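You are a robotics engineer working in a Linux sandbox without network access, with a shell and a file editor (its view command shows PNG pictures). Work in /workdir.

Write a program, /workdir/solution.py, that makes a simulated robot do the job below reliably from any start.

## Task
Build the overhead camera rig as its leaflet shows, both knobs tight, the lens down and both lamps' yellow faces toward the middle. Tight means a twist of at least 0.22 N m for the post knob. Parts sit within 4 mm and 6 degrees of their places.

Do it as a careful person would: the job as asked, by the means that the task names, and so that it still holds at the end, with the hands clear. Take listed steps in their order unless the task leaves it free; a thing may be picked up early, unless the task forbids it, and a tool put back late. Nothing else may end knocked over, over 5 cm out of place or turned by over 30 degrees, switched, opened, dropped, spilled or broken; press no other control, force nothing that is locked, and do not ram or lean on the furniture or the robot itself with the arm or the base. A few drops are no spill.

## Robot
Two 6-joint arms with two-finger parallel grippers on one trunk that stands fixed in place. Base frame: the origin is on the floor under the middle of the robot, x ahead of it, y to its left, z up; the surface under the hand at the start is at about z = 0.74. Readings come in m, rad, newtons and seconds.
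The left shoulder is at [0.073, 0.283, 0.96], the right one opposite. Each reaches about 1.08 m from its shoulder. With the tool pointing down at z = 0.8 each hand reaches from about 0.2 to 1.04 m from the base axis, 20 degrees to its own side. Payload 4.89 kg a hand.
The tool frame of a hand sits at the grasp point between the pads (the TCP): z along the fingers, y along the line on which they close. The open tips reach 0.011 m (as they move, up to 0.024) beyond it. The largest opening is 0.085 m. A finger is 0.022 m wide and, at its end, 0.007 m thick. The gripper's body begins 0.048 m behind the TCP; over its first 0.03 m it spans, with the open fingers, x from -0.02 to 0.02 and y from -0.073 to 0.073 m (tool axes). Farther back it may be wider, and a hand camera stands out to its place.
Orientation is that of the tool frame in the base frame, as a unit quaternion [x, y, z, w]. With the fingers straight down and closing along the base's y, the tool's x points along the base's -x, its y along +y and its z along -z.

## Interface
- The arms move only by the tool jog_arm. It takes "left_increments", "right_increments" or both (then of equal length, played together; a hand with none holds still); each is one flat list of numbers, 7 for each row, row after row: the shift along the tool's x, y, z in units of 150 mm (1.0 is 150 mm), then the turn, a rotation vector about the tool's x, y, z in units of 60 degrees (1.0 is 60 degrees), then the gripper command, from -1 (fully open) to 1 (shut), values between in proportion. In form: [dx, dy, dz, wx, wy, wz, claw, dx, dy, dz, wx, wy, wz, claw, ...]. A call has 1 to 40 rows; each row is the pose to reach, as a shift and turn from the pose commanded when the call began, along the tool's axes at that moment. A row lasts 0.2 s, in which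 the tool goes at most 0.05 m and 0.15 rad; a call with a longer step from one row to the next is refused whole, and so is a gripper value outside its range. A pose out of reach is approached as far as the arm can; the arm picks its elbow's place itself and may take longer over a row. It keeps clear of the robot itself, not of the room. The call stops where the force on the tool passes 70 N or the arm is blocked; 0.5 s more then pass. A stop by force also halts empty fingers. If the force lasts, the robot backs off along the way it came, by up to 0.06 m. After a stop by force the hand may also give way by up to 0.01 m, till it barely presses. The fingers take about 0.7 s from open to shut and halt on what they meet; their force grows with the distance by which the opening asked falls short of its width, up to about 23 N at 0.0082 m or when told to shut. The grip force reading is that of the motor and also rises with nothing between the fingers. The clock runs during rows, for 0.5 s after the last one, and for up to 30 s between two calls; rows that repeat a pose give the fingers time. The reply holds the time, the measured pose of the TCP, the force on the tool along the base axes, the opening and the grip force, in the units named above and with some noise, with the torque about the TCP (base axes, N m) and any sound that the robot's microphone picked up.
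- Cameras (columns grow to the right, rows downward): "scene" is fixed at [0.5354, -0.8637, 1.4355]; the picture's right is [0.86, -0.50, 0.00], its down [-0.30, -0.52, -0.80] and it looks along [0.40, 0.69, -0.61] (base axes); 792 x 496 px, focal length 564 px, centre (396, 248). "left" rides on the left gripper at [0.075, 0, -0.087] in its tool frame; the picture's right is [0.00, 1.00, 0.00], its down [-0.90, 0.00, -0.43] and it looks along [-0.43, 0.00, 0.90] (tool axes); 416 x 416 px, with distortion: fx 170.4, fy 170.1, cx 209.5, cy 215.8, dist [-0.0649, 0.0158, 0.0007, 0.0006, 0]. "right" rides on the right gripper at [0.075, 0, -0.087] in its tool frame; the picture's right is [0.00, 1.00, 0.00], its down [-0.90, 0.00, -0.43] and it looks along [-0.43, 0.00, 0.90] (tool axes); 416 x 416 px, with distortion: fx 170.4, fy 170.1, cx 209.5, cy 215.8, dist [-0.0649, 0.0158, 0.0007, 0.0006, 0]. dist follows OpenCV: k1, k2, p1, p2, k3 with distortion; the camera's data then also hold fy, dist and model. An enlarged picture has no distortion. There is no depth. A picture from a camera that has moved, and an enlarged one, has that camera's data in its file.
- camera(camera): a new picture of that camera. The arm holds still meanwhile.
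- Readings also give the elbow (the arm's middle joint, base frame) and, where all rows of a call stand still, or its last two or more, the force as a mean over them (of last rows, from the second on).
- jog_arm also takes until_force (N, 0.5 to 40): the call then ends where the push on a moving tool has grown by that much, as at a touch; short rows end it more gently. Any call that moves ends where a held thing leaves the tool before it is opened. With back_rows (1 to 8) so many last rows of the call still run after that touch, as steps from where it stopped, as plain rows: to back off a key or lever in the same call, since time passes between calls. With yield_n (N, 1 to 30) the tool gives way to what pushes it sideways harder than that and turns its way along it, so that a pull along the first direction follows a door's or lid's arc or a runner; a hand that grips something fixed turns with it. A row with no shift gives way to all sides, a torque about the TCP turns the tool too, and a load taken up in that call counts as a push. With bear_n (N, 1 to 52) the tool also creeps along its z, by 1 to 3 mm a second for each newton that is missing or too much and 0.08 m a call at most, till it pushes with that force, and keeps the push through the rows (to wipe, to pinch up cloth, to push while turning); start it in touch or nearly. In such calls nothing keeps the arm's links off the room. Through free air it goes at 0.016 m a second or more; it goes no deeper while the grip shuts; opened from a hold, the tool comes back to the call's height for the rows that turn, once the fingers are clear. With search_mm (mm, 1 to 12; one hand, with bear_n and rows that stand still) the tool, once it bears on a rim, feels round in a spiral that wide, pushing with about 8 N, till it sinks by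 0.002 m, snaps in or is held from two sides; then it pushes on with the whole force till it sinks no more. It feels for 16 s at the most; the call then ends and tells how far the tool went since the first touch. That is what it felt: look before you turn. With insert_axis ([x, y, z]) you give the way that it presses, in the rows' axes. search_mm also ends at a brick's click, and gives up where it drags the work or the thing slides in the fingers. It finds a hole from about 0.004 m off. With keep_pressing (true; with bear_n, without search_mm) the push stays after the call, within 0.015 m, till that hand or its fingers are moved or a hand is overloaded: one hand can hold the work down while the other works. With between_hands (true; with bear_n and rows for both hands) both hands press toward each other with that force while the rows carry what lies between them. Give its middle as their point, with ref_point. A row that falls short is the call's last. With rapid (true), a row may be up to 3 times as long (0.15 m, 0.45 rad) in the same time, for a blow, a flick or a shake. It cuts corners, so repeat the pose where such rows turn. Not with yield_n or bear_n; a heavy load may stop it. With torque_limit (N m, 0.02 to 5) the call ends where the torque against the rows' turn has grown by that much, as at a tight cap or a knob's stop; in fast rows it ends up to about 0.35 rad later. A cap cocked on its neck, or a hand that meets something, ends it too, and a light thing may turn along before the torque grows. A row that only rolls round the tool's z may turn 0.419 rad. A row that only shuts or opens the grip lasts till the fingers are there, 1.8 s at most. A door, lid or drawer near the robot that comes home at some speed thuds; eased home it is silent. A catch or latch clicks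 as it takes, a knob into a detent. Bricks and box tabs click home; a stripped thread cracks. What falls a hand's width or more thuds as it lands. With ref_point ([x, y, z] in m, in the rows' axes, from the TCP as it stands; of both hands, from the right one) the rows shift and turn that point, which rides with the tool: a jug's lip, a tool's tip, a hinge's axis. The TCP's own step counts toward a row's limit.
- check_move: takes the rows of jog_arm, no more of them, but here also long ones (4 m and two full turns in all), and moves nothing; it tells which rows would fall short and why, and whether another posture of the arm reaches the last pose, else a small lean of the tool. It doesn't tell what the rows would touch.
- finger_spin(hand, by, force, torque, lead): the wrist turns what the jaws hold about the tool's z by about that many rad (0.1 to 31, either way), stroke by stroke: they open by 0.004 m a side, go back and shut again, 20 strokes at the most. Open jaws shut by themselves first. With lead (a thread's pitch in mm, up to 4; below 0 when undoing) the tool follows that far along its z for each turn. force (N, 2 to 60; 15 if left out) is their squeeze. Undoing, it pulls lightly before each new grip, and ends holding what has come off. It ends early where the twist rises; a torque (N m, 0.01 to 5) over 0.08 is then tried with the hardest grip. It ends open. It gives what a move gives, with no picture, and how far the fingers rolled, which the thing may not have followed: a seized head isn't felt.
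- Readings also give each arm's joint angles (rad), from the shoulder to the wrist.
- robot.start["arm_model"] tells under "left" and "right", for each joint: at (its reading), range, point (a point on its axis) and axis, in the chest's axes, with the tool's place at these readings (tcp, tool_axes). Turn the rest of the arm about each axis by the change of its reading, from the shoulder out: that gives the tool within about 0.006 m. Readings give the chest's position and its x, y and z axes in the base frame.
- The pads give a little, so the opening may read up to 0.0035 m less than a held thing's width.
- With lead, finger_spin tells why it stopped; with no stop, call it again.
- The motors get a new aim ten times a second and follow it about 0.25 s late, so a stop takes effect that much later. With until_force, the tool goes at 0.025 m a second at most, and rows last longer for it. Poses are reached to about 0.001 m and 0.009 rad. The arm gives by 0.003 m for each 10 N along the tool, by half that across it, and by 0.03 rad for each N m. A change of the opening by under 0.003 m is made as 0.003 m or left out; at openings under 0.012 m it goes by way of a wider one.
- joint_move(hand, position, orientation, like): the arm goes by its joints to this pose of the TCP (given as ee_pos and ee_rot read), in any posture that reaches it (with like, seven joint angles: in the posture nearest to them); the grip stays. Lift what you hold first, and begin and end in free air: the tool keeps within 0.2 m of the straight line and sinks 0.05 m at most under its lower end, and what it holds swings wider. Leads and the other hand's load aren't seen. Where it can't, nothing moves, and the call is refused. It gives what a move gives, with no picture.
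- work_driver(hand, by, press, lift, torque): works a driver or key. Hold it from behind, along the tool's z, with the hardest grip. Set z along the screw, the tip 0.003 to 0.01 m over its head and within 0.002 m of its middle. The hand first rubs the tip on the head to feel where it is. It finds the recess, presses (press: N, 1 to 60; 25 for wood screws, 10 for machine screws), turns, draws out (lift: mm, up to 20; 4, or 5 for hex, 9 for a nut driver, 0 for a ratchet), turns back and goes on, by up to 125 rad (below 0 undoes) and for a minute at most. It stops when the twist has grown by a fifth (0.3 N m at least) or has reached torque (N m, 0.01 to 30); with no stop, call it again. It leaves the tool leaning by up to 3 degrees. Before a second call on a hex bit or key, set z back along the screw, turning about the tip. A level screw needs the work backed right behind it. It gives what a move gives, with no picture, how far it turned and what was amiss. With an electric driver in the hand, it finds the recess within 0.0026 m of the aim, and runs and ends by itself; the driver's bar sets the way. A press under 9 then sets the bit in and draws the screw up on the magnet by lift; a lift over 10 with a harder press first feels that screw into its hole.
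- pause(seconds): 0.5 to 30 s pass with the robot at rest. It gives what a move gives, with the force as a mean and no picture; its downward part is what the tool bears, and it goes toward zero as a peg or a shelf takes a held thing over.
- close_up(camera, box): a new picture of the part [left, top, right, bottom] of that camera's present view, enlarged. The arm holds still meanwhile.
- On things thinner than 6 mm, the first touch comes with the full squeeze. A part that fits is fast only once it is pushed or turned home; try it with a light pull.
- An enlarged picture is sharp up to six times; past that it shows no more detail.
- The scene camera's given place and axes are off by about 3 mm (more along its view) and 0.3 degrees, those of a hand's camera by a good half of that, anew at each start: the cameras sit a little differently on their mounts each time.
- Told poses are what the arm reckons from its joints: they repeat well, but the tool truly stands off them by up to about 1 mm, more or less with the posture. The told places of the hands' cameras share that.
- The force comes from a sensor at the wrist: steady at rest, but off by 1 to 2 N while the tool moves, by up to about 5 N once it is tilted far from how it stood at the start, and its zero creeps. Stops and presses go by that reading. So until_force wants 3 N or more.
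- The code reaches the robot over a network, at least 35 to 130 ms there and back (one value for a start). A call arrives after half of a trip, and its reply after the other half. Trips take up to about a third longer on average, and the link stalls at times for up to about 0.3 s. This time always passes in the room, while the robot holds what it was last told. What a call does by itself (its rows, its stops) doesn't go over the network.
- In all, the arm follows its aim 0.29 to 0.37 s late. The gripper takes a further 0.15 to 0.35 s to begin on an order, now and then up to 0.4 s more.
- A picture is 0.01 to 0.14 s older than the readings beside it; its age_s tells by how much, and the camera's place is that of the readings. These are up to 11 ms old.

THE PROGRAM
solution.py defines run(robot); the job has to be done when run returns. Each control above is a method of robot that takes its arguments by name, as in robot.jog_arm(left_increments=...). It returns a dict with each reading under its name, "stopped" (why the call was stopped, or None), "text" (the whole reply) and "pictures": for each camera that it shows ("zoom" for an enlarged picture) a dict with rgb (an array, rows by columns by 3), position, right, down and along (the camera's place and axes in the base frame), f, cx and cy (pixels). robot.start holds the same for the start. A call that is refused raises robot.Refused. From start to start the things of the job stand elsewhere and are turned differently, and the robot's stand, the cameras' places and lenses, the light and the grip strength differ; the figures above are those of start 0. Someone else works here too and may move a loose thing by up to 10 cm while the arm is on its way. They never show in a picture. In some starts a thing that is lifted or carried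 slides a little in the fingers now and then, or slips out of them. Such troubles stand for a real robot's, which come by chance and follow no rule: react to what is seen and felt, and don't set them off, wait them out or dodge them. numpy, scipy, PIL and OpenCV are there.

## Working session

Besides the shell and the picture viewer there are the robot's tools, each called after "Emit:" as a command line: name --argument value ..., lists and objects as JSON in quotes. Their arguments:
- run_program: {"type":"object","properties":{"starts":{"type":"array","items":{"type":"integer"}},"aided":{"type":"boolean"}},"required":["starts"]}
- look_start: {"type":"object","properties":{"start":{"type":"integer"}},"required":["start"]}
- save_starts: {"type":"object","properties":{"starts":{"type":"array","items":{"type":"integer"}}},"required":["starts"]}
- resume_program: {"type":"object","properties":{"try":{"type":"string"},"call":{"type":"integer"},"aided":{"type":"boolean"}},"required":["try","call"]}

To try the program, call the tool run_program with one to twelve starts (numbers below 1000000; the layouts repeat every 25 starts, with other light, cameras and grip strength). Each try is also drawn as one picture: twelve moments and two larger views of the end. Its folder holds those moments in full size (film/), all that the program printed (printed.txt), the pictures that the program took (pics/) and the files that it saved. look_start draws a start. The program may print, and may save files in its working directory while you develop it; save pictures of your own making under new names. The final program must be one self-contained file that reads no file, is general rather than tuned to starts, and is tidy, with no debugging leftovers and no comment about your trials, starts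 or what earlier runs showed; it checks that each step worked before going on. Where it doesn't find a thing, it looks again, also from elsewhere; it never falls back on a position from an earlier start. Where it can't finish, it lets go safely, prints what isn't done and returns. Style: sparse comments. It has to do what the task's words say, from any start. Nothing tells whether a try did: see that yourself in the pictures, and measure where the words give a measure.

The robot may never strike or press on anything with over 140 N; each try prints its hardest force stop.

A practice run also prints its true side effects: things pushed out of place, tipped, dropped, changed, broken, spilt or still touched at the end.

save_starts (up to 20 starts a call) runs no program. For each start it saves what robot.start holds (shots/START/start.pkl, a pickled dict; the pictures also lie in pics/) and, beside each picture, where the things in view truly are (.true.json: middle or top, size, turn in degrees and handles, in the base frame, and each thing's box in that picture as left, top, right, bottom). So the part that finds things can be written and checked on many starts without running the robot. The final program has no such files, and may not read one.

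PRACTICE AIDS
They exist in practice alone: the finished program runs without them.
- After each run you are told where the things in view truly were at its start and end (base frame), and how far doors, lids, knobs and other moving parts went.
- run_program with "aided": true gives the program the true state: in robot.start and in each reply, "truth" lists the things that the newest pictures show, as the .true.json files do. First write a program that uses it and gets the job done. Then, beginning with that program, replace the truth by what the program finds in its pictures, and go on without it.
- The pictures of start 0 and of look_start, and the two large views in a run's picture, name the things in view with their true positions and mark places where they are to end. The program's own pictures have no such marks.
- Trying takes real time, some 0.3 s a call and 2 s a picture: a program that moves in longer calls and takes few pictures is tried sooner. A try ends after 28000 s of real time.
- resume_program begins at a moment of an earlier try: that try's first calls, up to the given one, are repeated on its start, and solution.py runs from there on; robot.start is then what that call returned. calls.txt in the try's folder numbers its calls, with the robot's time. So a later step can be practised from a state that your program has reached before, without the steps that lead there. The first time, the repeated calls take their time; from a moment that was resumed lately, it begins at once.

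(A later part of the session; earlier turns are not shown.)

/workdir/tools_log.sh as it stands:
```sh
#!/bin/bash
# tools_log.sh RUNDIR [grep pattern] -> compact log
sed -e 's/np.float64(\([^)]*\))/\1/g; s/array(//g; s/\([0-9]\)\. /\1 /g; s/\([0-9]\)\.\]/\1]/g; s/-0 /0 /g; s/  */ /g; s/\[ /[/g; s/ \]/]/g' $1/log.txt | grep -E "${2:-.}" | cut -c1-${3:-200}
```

```bash
cd /workdir && ./tools_log.sh runs/012_start5 . 210 | grep -v "^\[[0-9]*\] load [0-9]" | head -90
```

```text
[488] MOUNT knob 0.3 1 lean [0, 0] t 726.2
[495] fixed post 0.5 365 [-0.3 0.2 -0.7 4.2 -4.4 -3.8] [0.3 0.1 0.4]
[499] loose knob [0.39] [0.6 0.4 0.6 0 0 -2.7]
[501] last 0.51 134
[506] grip left 0.0384 0.0384 [0.3 -0.2 0.3 -0.9 -1.8 -2.8]
[522] probe [0 0] [0.2 0.6 17 -0.7 4.2 -0.7] -> 7.8 stopped in row 12 (left hand): the force on the tool changed by as much as was asked; the commanded pose now lies on the row's line, as far along as the tool 
[523] spin [-1.4 -0.7 36.6] 13.998 None
[525] spin [-0.8 -0.3 34.7] 13.998 None
[527] STOP finger_spin the twist at the wrist rose to the torque asked for
[527] spin [-1.8 -0.3 32.3] 10.263 the twist at the wrist rose to the torque asked for
[534] fixed knob 0.64 271 [-0.9 0 -0.3 2.1 7.5 -535.6] [0.2 0.1 0.3]
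[534] VERIFY knob 0.64 1.0 0.4
[534] MOUNT knob 0.13 -1 lean [0, 0] t 960.2
[541] fixed post 0.59 105 [-1.5 0.9 -1 -3.7 -2.4 -3.4] [0.1 0.1 0.4]
[545] loose knob [0.57] [0.9 1.7 -1.7 0 0 2.6]
[547] last 0.65 134
[551] grip right 0.0384 0.0384 [-0.5 0.3 -0.4 -0.2 -2 0.4]
[559] probe [0 0] [-0.4 -0.1 17 -0.1 1.7 -0.1] -> 6.7 stopped in row 13 (right hand): the force on the tool changed by as much as was asked; the commanded pose now lies on the row's line, as far along as the to
[560] spin [-0.7 0 36.8] 13.998 None
[562] spin [-0.1 -0.9 32.9] 13.998 None
[564] STOP finger_spin the twist at the wrist rose to the torque asked for
[564] spin [-0.3 -0.5 32.7] 10.175 the twist at the wrist rose to the torque asked for
[571] fixed knob 0.68 267 [-0.3 0.1 -0.1 -18 19.5 -455.2] [0.1 0.1 0.2]
[571] VERIFY knob 0.68 0.4 1.5
[571] MOUNT cradle 0.34 -1 lean [10, 10] t 1183.9
[577] fixed bar 0.78 1317 [-0.2 0 0 -0.8 -4.1 0.2] [0.1 0.1 0.1]
[581] loose cradle [0.55] [-0.4 0.6 -1.4 0 0 0.7]
[583] last 0.62 372
[587] grip right 0.0499 0.05 [-0.1 -0.3 -0.4 -1 -0.2 -1.7]
[598] probe [0 0] [-0.1 -0.2 17.2 -3.6 0.7 1.8] -> -0.3 stopped in row 18 (right hand): the force on the tool changed by as much as was asked; the commanded pose now lies on the row's line, as far along as the 
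[605] fixed cradle 0.75 669 [0.2 -0.1 -0.5 -2 -2.8 -1.2] [0 0.1 0.1]
[605] VERIFY cradle 0.75 0.5 0.2
[605] MOUNT camera 0.23 -1 lean [20, 20] t 1242.2
[611] fixed cradle 0.6 708 [0 -0.9 1.1 -5.9 -4.1 -3.2] [0 0.1 0.1]
[615] loose camera [0.64, 0.29] [0.7 1.1 -0.1 0 0 3.3]
[617] last 0.77 526
[625] grip right 0.0559 0.056 [0.1 -0.2 -0.5 -0.2 2.6 -1.9]
[633] probe [0 0] [-0.2 0.3 31.2 1.8 0.8 4.3] -> 0.1 stopped in row 29 (right hand): the force on the tool changed by as much as was asked; the commanded pose now lies on the row's line, as far along as the too
[640] fixed camera 0.77 890 [0.5 0.1 0 -4.8 -7.6 -0.7] [0 0.1 0.1]
[640] VERIFY camera 0.77 0.5 0.5
[640] MOUNT microphone 0.04 -1 lean [10, 10] t 1298.8
[646] fixed bar 0.64 520 [0.7 -1.7 -0.3 0.4 8.3 0.5] [0.1 0.1 0.2]
[650] loose microphone [0.29] [0.8 1.3 -0.8 0 0 0]
[652] last 0.71 264
[656] grip right 0.0177 0.018 [0.4 0.3 -0.2 3.2 -1.7 1.8]
[666] probe [0 0] [0 0 22.6 -1.5 -3.1 1.7] -> 0.8 stopped in row 22 (right hand): the force on the tool changed by as much as was asked; the commanded pose now lies on the row's line, as far along as the tool g
[673] fixed microphone 0.66 512 [0.3 0.3 0.8 -5.4 0.9 17] [0 0 0.1]
[673] VERIFY microphone 0.66 0.9 0.3
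[673] MOUNT windscreen 0.13 -1 lean [20, 20] t 1352.4
[679] fixed microphone 0.59 455 [0.1 -0.1 -0.2 -0.4 1.3 -10.1] [0.1 0 0.1]
[683] loose windscreen [0.51] [0.8 1.1 0.5 0 0 0]
[685] last 0.54 149
[689] grip right 0.0299 0.036 [0.7 -0.7 0.1 -0.6 4.6 0.9]
[693] load SLID 0.12 0.32 [-0.7 -0.1 -0.6 0 -0.2 0] [1.7 -0.3 -3.8 0.5 -344.3 -0.1] 0.0299 [-0.7 1.1 -0.5]
[697] load SLID 0.4 0.5 [0.1 0.2 0.2 0 -0.3 0.1] [-13.5 0.1 28.8 -3 224.9 0] 0.0299 [-0.3 0.9 0.2]
[710] probe [0 0] [-0.2 0.6 38.5 -2.1 -2.5 3.5] -> 18.3 stopped in row 21 (right hand): the force on the tool changed by as much as was asked; the commanded pose now lies on the row's line, as far along as the 
[711] push 1.4 None
[711] PRINT Trouble: the windscreen did not meet its seat
[715] load SLID 0.03 0.36 [0.1 -0.2 0.1 1.1 0.4 0.3] [-13.3 0.1 0.9 3.8 73.4 -1.8] 0.0297 [-1.4 1.2 -0.7]
[724] set down -0.006 [-2.2 1.2 0]
[731] loose windscreen [0.03] [-2.5 0.9 2.6 0 0 0]
[731] aside failed the windscreen is not where it was
[777] gone windscreen 0.1
[777] found [('windscreen', 0.61, [820.8, -282.8, 760]), [0., -0., 1]))]
[777] MOUNT windscreen 0.03 -1 lean [10, 10] t 1463.8
[783] fixed microphone 0.66 469 [-0.3 -0.1 -0.4 0.2 4.5 13.3] [0.1 0 0.1]
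[787] loose windscreen [0.51] [1.1 1.5 0.1 0 0 0]
[789] last 0.59 146
[793] grip right 0.0299 0.036 [0.2 0.5 -0.5 -0.4 0.3 -4]
[797] load SLID 0.17 0.31 [-0.3 0.1 -0.3 0 0.1 0] [-18.3 -0.3 38.5 1.2 76.2 1.4] 0.0299 [-0.9 0.5 -1.3]
[808] probe [0 0] [0 0.4 39.4 4.2 -3.5 2.7] -> -5.8 None
[808] PRINT Trouble: the windscreen did not meet its seat
[812] load SLID 0.32 0.5 [-0.1 -0.3 0 1.5 -1.4 1] [21.8 -0.2 -6.3 1.1 -353.4 0.7] 0.0299 [-1.3 0.3 0.2]
[821] set down -0.0056 [-1.2 -0.3 0.5]
[828] loose windscreen [0.03] [-5.2 6.4 -0.9 0 0 0]
[828] aside failed the windscreen is not where it was
[874] MOUNT windscreen 0.04 -1 lean [10, 10] t 1581.8
[880] fixed microphone 0.67 495 [-0.4 -0.1 -0.1 -2.5 8 10.3] [0.1 0 0.1]
[884] loose windscreen [0.03] [-3.6 9 0.5 0 0 0]
[884] PRINT Trouble: the windscreen is not where it was
[930] found [('windscreen', 0.63, [829 , -271.7, 759.6]), [0., -0., 1]))]
[930] MOUNT windscreen 0.04 -1 lean [10, 10] t 1637.0
[936] fixed microphone 0.64 518 [-0.8 -0.1 0.7 -2.8 4.8 3.3] [0.1 0 0.1]
[940] loose windscreen [0.57] [0.9 1.4 0.7 0 0 0]
[942] last 0.6 151
[946] grip right 0.0297 0.036 [-0.4 0.3 -0.4 -4.7 -1.8 4.5]
[950] load SLID 0.14 0.28 [-0.2 0 -0.2 0 0.3 0] [-9.5 -0.4 28.7 2 -356.7 0.3] 0.0297 [-0.7 0.9 -0.8]
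[952] load SLID 0.34 0.57 [-0.6 -1 -0.2 6.3 -4.9 1.6] [0.3 -1.1 -5.3 10.7 21 2.9] 0.0292 [-1.9 0 0.5]
[958] probe [0 0] [-0.4 -0.1 38.9 0.5 -2.1 -1.5] -> 17.3 stopped in row 22 (right hand): the force on the tool changed by as much as was asked; the commanded pose now lies on the row's line, as far along as the
[959] push 13.3 stopped in row 18 (right hand): the force on the tool changed by as much as was asked; the commanded pose now lies on the row's line, as far along as the tool got
```

```bash
cd /workdir && wc -l src/*.py && ls runs
```

```text
   89 src/10_geometry.py
  136 src/20_shape.py
  166 src/30_parts.py
  100 src/35_kinematics.py
  185 src/40_fit.py
  237 src/45_detect.py
  158 src/50_arm.py
  227 src/55_plan.py
  245 src/60_layout.py
  280 src/70_hands.py
  213 src/80_job.py
 2036 total
002_start0
003_start0
004_start0
005_start0
006_start0
006_start1
006_start10
006_start11
006_start2
006_start3
006_start4
006_start5
006_start6
006_start7
006_start8
006_start9
007_start5
008_start0
008_start2
008_start5
009_start5
010_start5
011_start5
012_start5
```

```bash
cd /workdir && cat src/70_hands.py
```

```text
# ---------------------------------------------------------------- looking closely, taking and putting

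VIEW_OFFSETS = np.array(list(itertools.product((BACK, 0.075), (0, 0.03, 0.07), (0, -0.04, 0.04), (0.028, 0.014, 0))))
SPIN, PITCH, TIGHT = 14.0, 1.25 * MM, 0.45
HOPS = np.vstack([np.zeros((1, 3)), circle(2.2, 0, n=6)[[0, 3, 1, 4, 2, 5]], circle(4.2, 0, n=10)]) * MM


class Lost(Trouble):
    def __init__(self, part):
        super().__init__(f"the {part.kind.name} is not where it was")
        self.part = part


def nearest_alike(kind, T, reference):
    copies = T @ kind.symmetries
    return copies[np.sum(copies[:, :3, :3] * reference[:3, :3], axis=(1, 2)).argmax()]


def apart(kind, A, B):
    """How far two poses of a part differ, in place and in angle."""
    A = nearest_alike(kind, A, B)
    angle = angle_between(A[:3, 2], B[:3, 2]) if kind.turns > 4 else norm(rotvec(A[:3, :3].T @ B[:3, :3]))
    return norm(apply(A, kind.middle) - apply(B, kind.middle)), angle


def padded(points, margin):
    return np.vstack([points + margin * d for d in (X, Y, Z, -X, -Y, -Z)])


def outline_of(part):
    corners = part.kind.shape.corners
    return apply(part.T, corners[::1 + len(corners) // 60])


class Hands:
    def __init__(self, robot):
        self.link = Link(robot)
        self.arms = {arm.side: arm for arm in (Arm(self.link, name) for name in HANDS)}
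        self.layout = Layout()

    def space(self, arm):
        return Space(arm, self.layout.table, self.layout.besides(arm.load), self.arms[-arm.side])

    def go(self, arm, T):
        stopped = arm.play(Router(self.space(arm), arm.T, T).rows())
        if stopped or norm(arm.T[:3, 3] - T[:3, 3]) > 0.01:
            raise Trouble(f"the {arm.name} arm did not arrive ({stopped})")

    def park(self, arm):
        T = pose(DOWN, (0.44, arm.side * 0.6, 1.06))
        if norm(arm.T[:3, 3] - T[:3, 3]) > 0.02:
            self.go(arm, T)

    def engage(self, side, opening):
        """The arm of that side, with the other one out of its way."""
        self.park(self.arms[-side])
        self.arms[side].jaws(opening)
        return self.arms[side]

    def bodies_besides(self, *parts):
        return [part.body for part in self.layout.parts if part not in parts]

    def stereo(self, arm, tools, part, points, margin):
        """Two enlarged pictures of points on a part, from either side of a spot near one of the tool poses."""
        offsets = np.tile(VIEW_OFFSETS, (len(tools), 1))
        back, rise, along, aside = offsets.T[..., None]
        tools = np.repeat(tools, len(VIEW_OFFSETS), axis=0)
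        tools = shifted(tools, Z * rise - tools[:, :3, 2] * back + tools[:, :3, 0] * along)
        pairs = np.stack([shifted(tools, side * tools[:, :3, 1] * aside) for side in SIDES], axis=1)
        costs = 5 * norm((tools @ arm.mount)[:, :3, 3] - points.mean(0)) - 30 * aside[:, 0] + 2 * np.abs(along[:, 0])
        costs[~self.space(arm).allows(pairs, 0.012).all(1)] = np.inf
        best, bodies = (np.inf, backed(np.stack([tools[0]] * 2), 0)), self.bodies_besides(part)
        for k in np.argsort(costs):
            if costs[k] >= best[0]:
                break
            hidden = 1 - np.mean([arm.sees(T, points, bodies) for T in pairs[k]])
            best = min(best, (costs[k] + 1.5 * hidden + 9 * (hidden > 0.97), pairs[k]), key=lambda option: option[0])
        views = []
        for T in sorted(best[1], key=lambda T: norm(T[:3, 3] - arm.T[:3, 3])):
            self.go(arm, T)
            views.append(arm.look(padded(points, margin), margin=2))
        return views

    def measure_loose(self, arm, part, tool):
        """Measures a loose part anew from close by; tells whether it lay about as thought."""
        views = self.stereo(arm, [tool], part, outline_of(part), 12 * MM)
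        level = abs(outline_of(part)[:, 2].min() - TABLE) < 5 * MM and not part.askew
        found = fit_resting(part.kind, part.T, views, self.bodies_besides(part), 8 * MM, True, 3 * MM, 1e-4 if level else 0.1)
        seen = max(found, key=lambda other: other.score * (1 if apart(part.kind, other.T, part.T)[1] < 1 else 0.8))
        T = nearest_alike(part.kind, seen.T, part.T)
        note("  loose", part.kind.name, [round(other.score, 2) for other in found], step(flat(*part.middle), T, part.T))
        if seen.score < 0.2:
            raise Lost(part)
        shift, turn = apart(part.kind, T, part.T)
        self.layout.move(part, T)
        return shift < 7 * MM and turn < 8 * DEG

    def measure_fixed(self, arm, part, tools, site, radius):
        """The pose of a part of the rig as this arm sees it round the site."""
        shape = part.kind.shape
        points = apply(part.T, shape.corners)
        points = points[norm(points - site) < radius]
        views = self.stereo(arm, tools, part, points[::1 + len(points) // 40], 8 * MM)
        tilt = MM / norm(shape.bounds[1] - part.kind.middle)
        frame = pose(None, site)
        turn = np.pi / 5 if part.kind.name == "knob" else 0.0
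        fit = fit_edges(shape, part.T, views, frame, [4.5 * MM] * 3 + [0, 0, turn],
                        [3 * MM] * 3 + [tilt, tilt, 2 * tilt + turn], self.bodies_besides(part))
        note("  fixed", part.kind.name, round(fit.score, 2), fit.count, step(frame, fit.T, part.T), fit.sigma[:3] * 1000)
        return fit

    def check_load(self, arm):
        """Makes sure that the load is still held, and follows it if it has slid; tells whether it has."""
        part, shape = arm.load, arm.load.kind.shape
        if not arm.holds:
            raise Trouble(f"the {part.kind.name} has left the fingers")
        part.T = arm.T @ arm.held
        frame = arm.T @ flat(0, 0, tip(arm.width) - 8 * MM)
        play = 0.03 if part.kind.name == "dish" else 0.008
        loose = [4 * MM, 0.5 * MM, 4 * MM, play, 0.1, play]
        view = arm.look(padded(outline_of(part), 6 * MM), margin=2)
        firm = refine_edges(shape, part.T, [view], frame, [0.4 * MM] * 3 + [0.005] * 3)
        fit = fit_edges(shape, part.T, [view], frame, [6 * MM, 0, 6 * MM, 0, 6 * DEG, 0], loose)
        if fit.score < 0.5:
            view = arm.look(padded(outline_of(part), 0.035), margin=2)
            wide = fit_edges(shape, shifted(part.T, -Z * 0.01), [view], frame, [0.025, 0, 0.03, 0, 0.6, 0],
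                             [0.03, 0.5 * MM, 0.03, play, 0.5, play])
            view = arm.look(padded(outline_of(Part(part.kind, wide.T)), 6 * MM), margin=2)
            fit = max(fit, refine_edges(shape, wide.T, [view], frame, loose), key=lambda fit: fit.score)
        slid = fit.score > 1.15 * firm.score + 0.03
        T = fit.T if slid else firm.T
        note("  load", "SLID" if slid else "", round(firm.score, 2), round(fit.score, 2), step(frame, firm.T, part.T), step(frame, fit.T, part.T), arm.width, arm.force)
        if fit.score < 0.22:
            raise Trouble(f"the {part.kind.name} does not show in the fingers")
        if norm(outline_of(Part(part.kind, T)) - outline_of(part)).max() > 0.6 * MM:
            part.T, arm.held = T, inverse(arm.T) @ T
        return slid

    def close_in(self, arm, part, goal):
        self.go(arm, backed(goal))
        view = arm.look(padded(outline_of(part), 8 * MM))
        last = refine_edges(part.kind.shape, part.T, [view], pose(None, goal[:3, 3]), [MM] * 3 + [0.005] * 3, self.bodies_besides(part))
        note("  last", round(last.score, 2), last.count)
        if last.count > 30 and last.score < 0.2:
            raise Lost(part)
        start = backed(goal, 0.028)
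        stopped = arm.glide(start, step=0.005, until_force=8)
        if not stopped:
            arm.settle(start)
            stopped = arm.glide(shifted(arm.T, goal[:3, 3] - arm.T[:3, 3]), step=0.004, until_force=6)
        if stopped:
            arm.glide(backed(goal))
            raise Trouble("the fingers met something")

    def take(self, arm, part, carry):
        """Lifts a part; tells if instead it lay so differently that a new plan is needed."""
        grip = inverse(part.T) @ carry.take
        if not self.measure_loose(arm, part, carry.take):
            return False
        self.close_in(arm, part, part.T @ grip)
        arm.jaws(0)
        note("  grip", arm.name, arm.width, carry.width, untwist(inverse(part.T @ grip) @ arm.T) * 1000)
        if not -0.2 * carry.width - 3 * MM < arm.width - carry.width < 3 * MM:
            raise Trouble(f"the fingers did not get the {part.kind.name}")
        arm.load, arm.grip_width = part, arm.width
        arm.held = twist(untwist(inverse(arm.T) @ part.T @ grip) * [1, 0, 1, 0, 1, 0]) @ inverse(grip)
        arm.glide(shifted(arm.T, Z * LIFT), step=0.008)
        self.check_load(arm)
        return True

    def way_to_put(self, arm, T, rise, support=None):
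        """The cost, the part's pose and the opening for putting the load at a pose with the hold it has."""
        kind, parts = arm.load.kind, self.layout.besides(arm.load)
        copies = T @ kind.symmetries
        supports = [part for part in parts if support and part.kind is support]
        costs, openings = tool_access(arm.side, copies @ inverse(arm.held), np.full(len(copies), arm.width), rise,
                                      self.layout.table, parts, supports, lenience=1.4 * MM)
        return costs.min(), copies[costs.argmin()], openings[costs.argmin()]

    def bring(self, arm, T, height, support=None):
        """Carries the load to that height over a pose, high at first in case it has slid."""
        for _ in range(5):
            cost, T, opening = self.way_to_put(arm, T, height, support)
            if not np.isfinite(cost):
                break
            tools = np.array([shifted(T, Z * (height + extra)) @ inverse(arm.held) for extra in (0.035, 0.02, 0.008, 0)])
            allowed = self.space(arm).allows(tools, 0.0)
            self.go(arm, tools[allowed.argmax() if allowed.any() else -1])
            if self.check_load(arm):
                continue
            stopped = arm.glide(tools[-1], step=0.005, until_force=6)
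            if not self.check_load(arm) and not stopped:
                return T, opening
        raise Trouble(f"the {arm.load.kind.name} cannot be put as it is held")

    def lower(self, arm, by, force):
        return arm.glide(shifted(arm.T, -Z * by), step=0.0013, hold=0, until_force=force)

    def let_go(self, arm, opening):
        arm.jaws(opening)
        arm.load = None
        arm.glide(backed(arm.T), step=0.01)

    def set_down(self, arm, place):
        part = arm.load
        place, opening = self.bring(arm, place, 8 * MM)
        self.lower(arm, 14 * MM, 4)
        note("  set down", (arm.T @ arm.held)[2, 3] - place[2, 3], arm.force)
        tool = arm.T
        self.let_go(arm, opening)
        part.T, part.askew = place, False
        self.measure_loose(arm, part, tool)

    def set_aside(self, arm):
        """Lays the load on a free place, whichever way the hold allows."""
        part = arm.load
        arm.glide(shifted(arm.T, Z * (part.kind.depth * MM + HOVER)), step=0.004, until_force=12)
        self.check_load(arm)
        for rest in part.kind.rests:
            for _, place in itertools.islice(self.layout.free_places(part, part.T, self.layout.besides(part), rest), 40):
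                if self.way_to_put(arm, place, LIFT)[0] < 1.5:
                    return self.set_down(arm, place)
        raise Trouble(f"there is no place for the {part.kind.name}")

    def drop_off(self, arm):
        """Lowers a load of unknown pose over a free place till it touches, and lets go."""
        part = arm.load
        for _, place in itertools.islice(self.layout.free_places(part, part.T, self.layout.besides(part), part.kind.rests[0]), 40):
            T = pose(arm.T[:3, :3], apply(place, part.kind.middle) * [1, 1, 0] + Z * (TABLE + 0.15))
            if self.space(arm).allows(np.array([T, shifted(T, -Z * 0.06)]), 0.01).all():
                self.go(arm, T)
                break
        for _ in range(4):
            if arm.glide(shifted(arm.T, -Z * 0.06), step=0.002, hold=0, until_force=5):
                break
        self.layout.forget(part)
        self.let_go(arm, min(OPEN, arm.width + SLACKS[0]))

    def insert(self, arm, home):
        """Lowers the load into its seat; where it meets the rim, it tries the places round about."""
        kind = arm.load.kind
        depth, seated = kind.depth * MM, kind.proud * MM + 2.2 * MM

        def height():
            return (arm.T @ arm.held)[2, 3] - home[2, 3]

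        ahead = arm.T[:3, 0] - arm.T[:3, 2] * np.sign(arm.T[2, 0])
        for hop in apply(flat(0, 0, 0, np.arctan2(ahead[1], ahead[0])), HOPS):
            entry = shifted(home, hop + Z * (depth + 5 * MM)) @ inverse(arm.held)
            arm.glide(entry, step=0.005)
            arm.settle(entry, arm.held[:3, 3])
            off = step(home, arm.T @ arm.held, home)
            stopped = self.lower(arm, depth + 11 * MM, 7)
            note("  probe", hop[:2] * 1000, off, "->", round(height() * 1000, 1), stopped)
            if seated < height() < depth - 4 * MM:
                stopped = self.lower(arm, height() + 9 * MM, 25)
                note("  push", round(height() * 1000, 1), stopped)
            if not stopped or not arm.holds:
                raise Trouble(f"the {kind.name} did not meet its seat")
            if height() < seated:
                return
            arm.glide(shifted(arm.T, Z * (depth + 5 * MM - height())), step=0.005)
            self.check_load(arm)
        raise Trouble(f"the {kind.name} does not go into its seat")

    def tighten(self, arm, home):
        """Spins the knob down its stud, with the hand set right over it again after each few turns."""
        top = (arm.T[2, 3] - home[2, 3]) - arm.load.kind.proud * MM
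        arm.load = None
        for spins in range(1, 8):
            reply = self.link.call("finger_spin", hand=arm.name, by=SPIN, force=15, torque=TIGHT, lead=PITCH / MM)
            arm.claw = 1 - 2 * arm.width / OPEN
            note("  spin", (arm.T[:3, 3] - home[:3, 3]) * 1000, reply["fingers rolled"], reply["stopped"])
            if reply["stopped"]:
                return "torque" in reply["stopped"]
            left = max(0.0, KINDS["knob"].proud * MM - spins * SPIN / (2 * np.pi) * PITCH)
            arm.glide(flat(*(home[:3, 3] + Z * (top + left)), yaw_of(arm.T @ pose(DOWN))) @ pose(DOWN), step=0.004)
        return False
```

```bash
cd /workdir && cat src/80_job.py && cat dev_tail.py && cat build.sh
```

```text
# ---------------------------------------------------------------- the job

SURVEY_SPOTS = {1: ((0.56, 0.42), (0.79, 0.42), (0.77, 0.12), (0.56, 0.12)),
                -1: ((0.56, -0.48), (0.79, -0.48), (0.77, -0.18), (0.56, -0.18))}
TILES = ((4, 10, 212, 218), (204, 10, 412, 218), (4, 130, 212, 338), (204, 130, 412, 338))
TRIES = 5


class Job(Hands):
    def pictures_of_table(self, side):
        arm, views = self.engage(side, OPEN), []
        R = rot(-15 * DEG * Y) @ DOWN
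        for x, y in SURVEY_SPOTS[side]:
            self.go(arm, pose(R, np.array([x, y, 1.15]) - R @ arm.mount[:3, 3]))
            if arm.mount is arm.told_mount:
                arm.calibrate()
            views += [arm.picture(box) for box in TILES]
        if arm.wood is None:
            arm.wood = wood_tone(views)
        for view in views:
            view.wood = arm.wood
        return views

    def survey(self):
        layout = self.layout
        views = [view for side in SIDES for view in self.pictures_of_table(side)]
        first = not layout.parts
        if first:
            layout.table.map_outline(views)
        if len(layout.rig) == 1:
            layout.seats[0].part = None
        for part in layout.loose:
            seen = fit_resting(part.kind, part.T, views_of(part.kind, part.T, views), self.bodies_besides(part), flips=False)[0]
            if seen.score < 0.3 and not part.askew:
                note("gone", part.kind.name, round(seen.score, 2))
                layout.forget(part)
        for toppled in (False, True)[not first:]:
            if layout.missing:
                found = detect(views, layout.table, layout.missing, layout.parts, toppled)
                layout.parts += found
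                note("found", [(part.kind.name, round(part.score, 2), part.middle * 1000, part.T[2, :3]) for part in found] if toppled else len(found))
        layout.table.map_clutter(views, layout.parts)
        if layout.missing:
            raise Trouble("not found: " + ", ".join(kind.name for kind in layout.missing))

    def stage(self, part, carry, place):
        """Sets a part down at another place on the table."""
        if carry is None:
            raise Trouble(f"the {part.kind.name} cannot be taken as it lies")
        arm = self.engage(carry.side, carry.take_opening)
        if self.take(arm, part, carry):
            self.set_down(arm, place)

    def drag(self, goal, hands):
        layout = self.layout
        for _ in range(5):
            shift, turn = apart(layout.base.kind, layout.base.T, goal)
            if shift < 5 * MM and turn < 1.5 * DEG:
                return
            way, holds = layout.drag(goal, hands)
            grips = {self.arms[side]: inverse(way[0]) @ tools[0] for side, (tools, _) in holds.items()}
            for arm in self.arms.values():
                self.park(arm)
            for arm, grip in grips.items():
                arm.jaws(holds[arm.side][1].min())
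                tool = layout.base.T @ grip
                fit = self.measure_fixed(arm, layout.base, [tool], tool[:3, 3], 0.1)
                if fit.score < 0.25:
                    raise Lost(layout.base)
                self.close_in(arm, layout.base, fit.T @ grip)
                arm.jaws(0)
                if abs(arm.width - 30.8 * MM) > 3 * MM:
                    raise Trouble("the fingers did not get the socket")
            start = layout.base.T
            count = int(max(norm(apply(way[-1], SOCKETS) - apply(start, SOCKETS))) / 0.006) + 1
            poses = between(start, way[-1], np.minimum(np.arange(1, count + 3) / count, 1))
            stopped = self.link.play({arm: list(poses @ inverse(start) @ arm.T) for arm in grips})
            note("  dragged", stopped, [arm.force for arm in grips])
            layout.move(layout.base, way[-1])
            for arm in grips:
                arm.jaws(holds[arm.side][1].min())
            views = []
            for arm in grips:
                arm.glide(backed(arm.T), step=0.01)
                views.append(arm.look(padded(outline_of(layout.base), 0.01)))
            seen = fit_resting(layout.base.kind, layout.base.T, views, self.bodies_besides(layout.base), 8 * MM, False)[0]
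            note("  base", round(seen.score, 2), seen.T[:3, 3] * 1000, yaw_of(seen.T) / DEG)
            layout.move(layout.base, seen.T)
        raise Trouble("the base does not come to its place")

    def place_base(self):
        layout = self.layout
        layout.seats[0].part = next(part for part in layout.parts if part.kind.name == "base")
        for _ in range(6):
            pulled, goal, way, blockers = layout.base_way()
            if not blockers:
                break
            seat = [seat for seat in layout.seats if seat.kind is blockers[0].kind][-1]
            note("BLOCKER", seat.kind.name)
            self.stage(blockers[0], *layout.staging(blockers[0], seat, goal, [Part(layout.base.kind, T) for T in way[::2]])[1:])
        else:
            raise Trouble("the base's way does not come clear")
        self.drag(pulled, 1)
        self.drag(goal, 2)
        layout.order_twins()

    def fetch_far_parts(self):
        """Brings forward what the rig would shut in."""
        layout = self.layout
        for part in layout.loose:
            seat = [seat for seat in layout.seats if seat.kind is part.kind][-1]
            if layout.shut_in(part, seat):
                cost, carry, place = layout.staging(part, seat, layout.base.T)
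                note("FETCH", part.kind.name, cost)
                if cost < 3:
                    self.stage(part, carry, place)

    def find_seat(self, arm, seat, tool):
        """Where a part has to end, as the arm that brings it sees the place."""
        home = seat.on.part.T @ seat.T
        mouth = home[:3, 3] + Z * seat.kind.depth * MM
        anchors = [(stud.part, apply(stud.part.T, Z * 192 * MM), 0.03) for stud in seat.studs]
        anchors = anchors or [(seat.on.part, mouth, max(0.04, norm(seat.kind.shape.bounds[1, :2]) + 0.012))]
        found = []
        for part, site, radius in anchors:
            tools = [shifted(tool, (site - mouth) * share) for share in ((0, 0.4, 0.8, 1.2) if seat.studs else (0,))]
            fit = self.measure_fixed(arm, part, tools, site, radius)
            if fit.score < 0.25:
                raise Trouble(f"the {part.kind.name} is not where it was")
            found.append(apply(fit.T @ inverse(part.T), site))
        along = found[1] - found[0] if seat.studs else (fit.T @ seat.T)[:3, 0]
        return flat(*(np.mean(found, axis=0) - Z * seat.kind.depth * MM), np.arctan2(along[1], along[0]))

    def mount(self, seat, part, carry):
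        kind = part.kind
        arm = self.engage(carry.side, carry.take_opening)
        home = self.find_seat(arm, seat, carry.put)
        if not self.take(arm, part, carry):
            return
        turned, opening = self.bring(arm, home, kind.depth * MM + 6 * MM, seat.on.kind)
        self.insert(arm, turned)
        tool = arm.T
        tight = kind.name != "knob" or self.tighten(arm, turned)
        self.let_go(arm, opening)
        part.T, part.askew = home, False
        fit = self.measure_fixed(arm, part, [tool], part.middle, 0.2)
        shift, turn = apart(kind, fit.T, home)
        note("  VERIFY", kind.name, round(fit.score, 2), round(shift * 1000, 1), round(turn / DEG, 1))
        if fit.score < 0.22:
            raise Lost(part)
        if shift > 3.5 * MM or turn > 5 * DEG or not tight:
            part.T, part.askew = fit.T, True
            raise Trouble(f"the {kind.name} does not sit right")
        seat.part, part.T = part, fit.T

    def assemble(self):
        layout = self.layout
        for kind in KINDS.values():
            if kind.name in ("dish", "post") and any(part.kind is kind for part in layout.loose):
                self.fetch_far_parts()
            for _ in range(8):
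                if all(seat.part for seat in layout.seats if seat.kind is kind):
                    break
                seat, part, carry = layout.pairing(kind)[0]
                cost, first, place = layout.staging(part, seat, layout.base.T) if carry.cost > 2 else (np.inf, None, None)
                if np.isfinite(carry.cost) and carry.cost < cost + 1:
                    note("MOUNT", kind.name, round(carry.cost, 2), carry.side, "lean", [round(np.arccos(-T[2, 2]) / DEG) for T in (carry.take, carry.put)], "t", self.link.readings["t"])
                    self.mount(seat, part, carry)
                else:
                    note("STAGE", kind.name, cost)
                    self.stage(part, first, place)
            else:
                raise Trouble(f"the {kind.name} does not get to its seat")

    def free_hands(self):
        for arm in self.arms.values():
            if arm.load and arm.holds:
                try:
                    self.set_aside(arm)
                except Trouble as trouble:
                    note("aside failed", trouble)
                    if arm.load and arm.holds:
                        self.drop_off(arm)
            if arm.load:
                self.layout.forget(arm.load)
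                arm.load = None
            if arm.claw > 0.99:
                arm.jaws(min(OPEN, arm.width + SLACKS[1]))
                arm.glide(backed(arm.T), step=0.005, until_force=10)

    def work(self):
        self.free_hands()
        self.survey()
        if len(self.layout.rig) < 2:
            self.place_base()
        self.assemble()
        for arm in self.arms.values():
            self.park(arm)


def run(robot):
    job = Job(robot)
    for _ in range(TRIES):
        try:
            job.work()
            return
        except Trouble as trouble:
            print("Trouble:", trouble)
            if isinstance(trouble, Lost) and trouble.part not in job.layout.rig[1:]:
                job.layout.forget(trouble.part)
    print("Not done:", ", ".join(seat.kind.name for seat in job.layout.seats if not seat.part))


# dev only
import pickle, sys, time, traceback
np.set_printoptions(precision=1, suppress=True, linewidth=200)
LOG = []
CALLS = [0]
OUT = open("log.txt", "w")
def note(*a):
    print(f"[{CALLS[0]}]", *[round(float(x), 4) if isinstance(x, float) else x for x in a], file=OUT, flush=True)
def print(*a, _print=print, **k):
    if "file" not in k: note("PRINT", *a)
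    _print(*a, **k)
def step(frame, A, B):
    return untwist(inverse(frame) @ A @ inverse(B) @ frame) * 1000
_call = Link.call
def _logged(self, control, **kw):
    r = _call(self, control, **kw)
    CALLS[0] += 1
    low = r["text"].lower()
    if any(w in low for w in ("sound", "click", "thud", "crack", "heard", "microphone")): note("TEXT", [l for l in r["text"].split("\n") if not l.startswith(("left", "right", "chest", "t:"))])
    if r["stopped"] and "until_force" not in kw: note("STOP", control, r["stopped"])
    return r
Link.call = _logged
_picture = Arm.picture
def _pic(self, box):
    v = _picture(self, box); v.number = CALLS[0]; v.width = self.width * 1000
    return v
Arm.picture = _pic
def _name(shape):
    return next((k.name for k in KINDS.values() if k.shape is shape), None)
VIEWS = {}
def _pack(v):
    if v.number not in VIEWS:
        d = {k: x for k, x in v.__dict__.items() if k not in ("cache", "blinds")}
        d["rgb"] = cv2.imencode(".png", v.rgb)[1]
        VIEWS[v.number] = d
    return v.number
_fit = fit_edges
def fit_edges(shape, T, views, frame, spans, sigmas, others=()):
    fit = _fit(shape, T, views, frame, spans, sigmas, others)
    if len(views) <= 2 and _name(shape) and views and views[0].number > CALLS[0] - 8 and sys._getframe(2).f_code.co_name not in ("detect", "survey"):
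        LOG.append(dict(call=views[-1].number, kind=_name(shape), prior=T, frame=frame, spans=spans, sigmas=sigmas, fit=fit.T, score=fit.score,
                        others=[(_name(s), U) for s, U in others], why=sys._getframe(1).f_code.co_name, views=[_pack(v) for v in views]))
    return fit
STATES = {}
SURVEYS = []
def _state(job):
    L = job.layout
    return dict(parts=[(p.kind.name, p.T, p.score, p.askew) for p in L.parts], table=dict(L.table.__dict__, cells=None, gaps=L.table.gaps.astype(np.float16)),
                seats=[(s.kind.name, s.nominal(np.eye(4)), L.parts.index(s.part) if s.part in L.parts else None) for s in L.seats],
                arms={k: (a.mount, a.told_mount, a.wood, a.claw) for k, a in job.arms.items()})
def _checkpoint(name):
    inner = getattr(Job, name)
    def outer(self, *a, **k):
        STATES[CALLS[0]] = _state(self)
        return inner(self, *a, **k)
    setattr(Job, name, outer)
for _n in ("mount", "stage", "survey"): _checkpoint(_n)
_table = Job.pictures_of_table
def _tab(self, *a):
    views = _table(self, *a)
    if self.layout.parts: SURVEYS.append([_pack(v) for v in views])
    return views
Job.pictures_of_table = _tab
_run = run
def run(robot):
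    try:
        _run(robot)
    except BaseException:
        note(traceback.format_exc()[-900:]); print("CRASH")
    finally:
        pickle.dump(dict(fits=LOG, views=VIEWS, states=STATES, surveys=SURVEYS), open("fits.pkl", "wb"))
        note("cpu", time.process_time())
#!/bin/bash
# ./build.sh -> dev build with logging; ./build.sh final -> clean build
cd /workdir
if [ "$1" = final ]; then cat src/*.py | python3 tools_strip.py > solution.py; else cat src/*.py dev_tail.py $1 > solution.py; fi
python3 -m py_compile solution.py && wc -l solution.py
```

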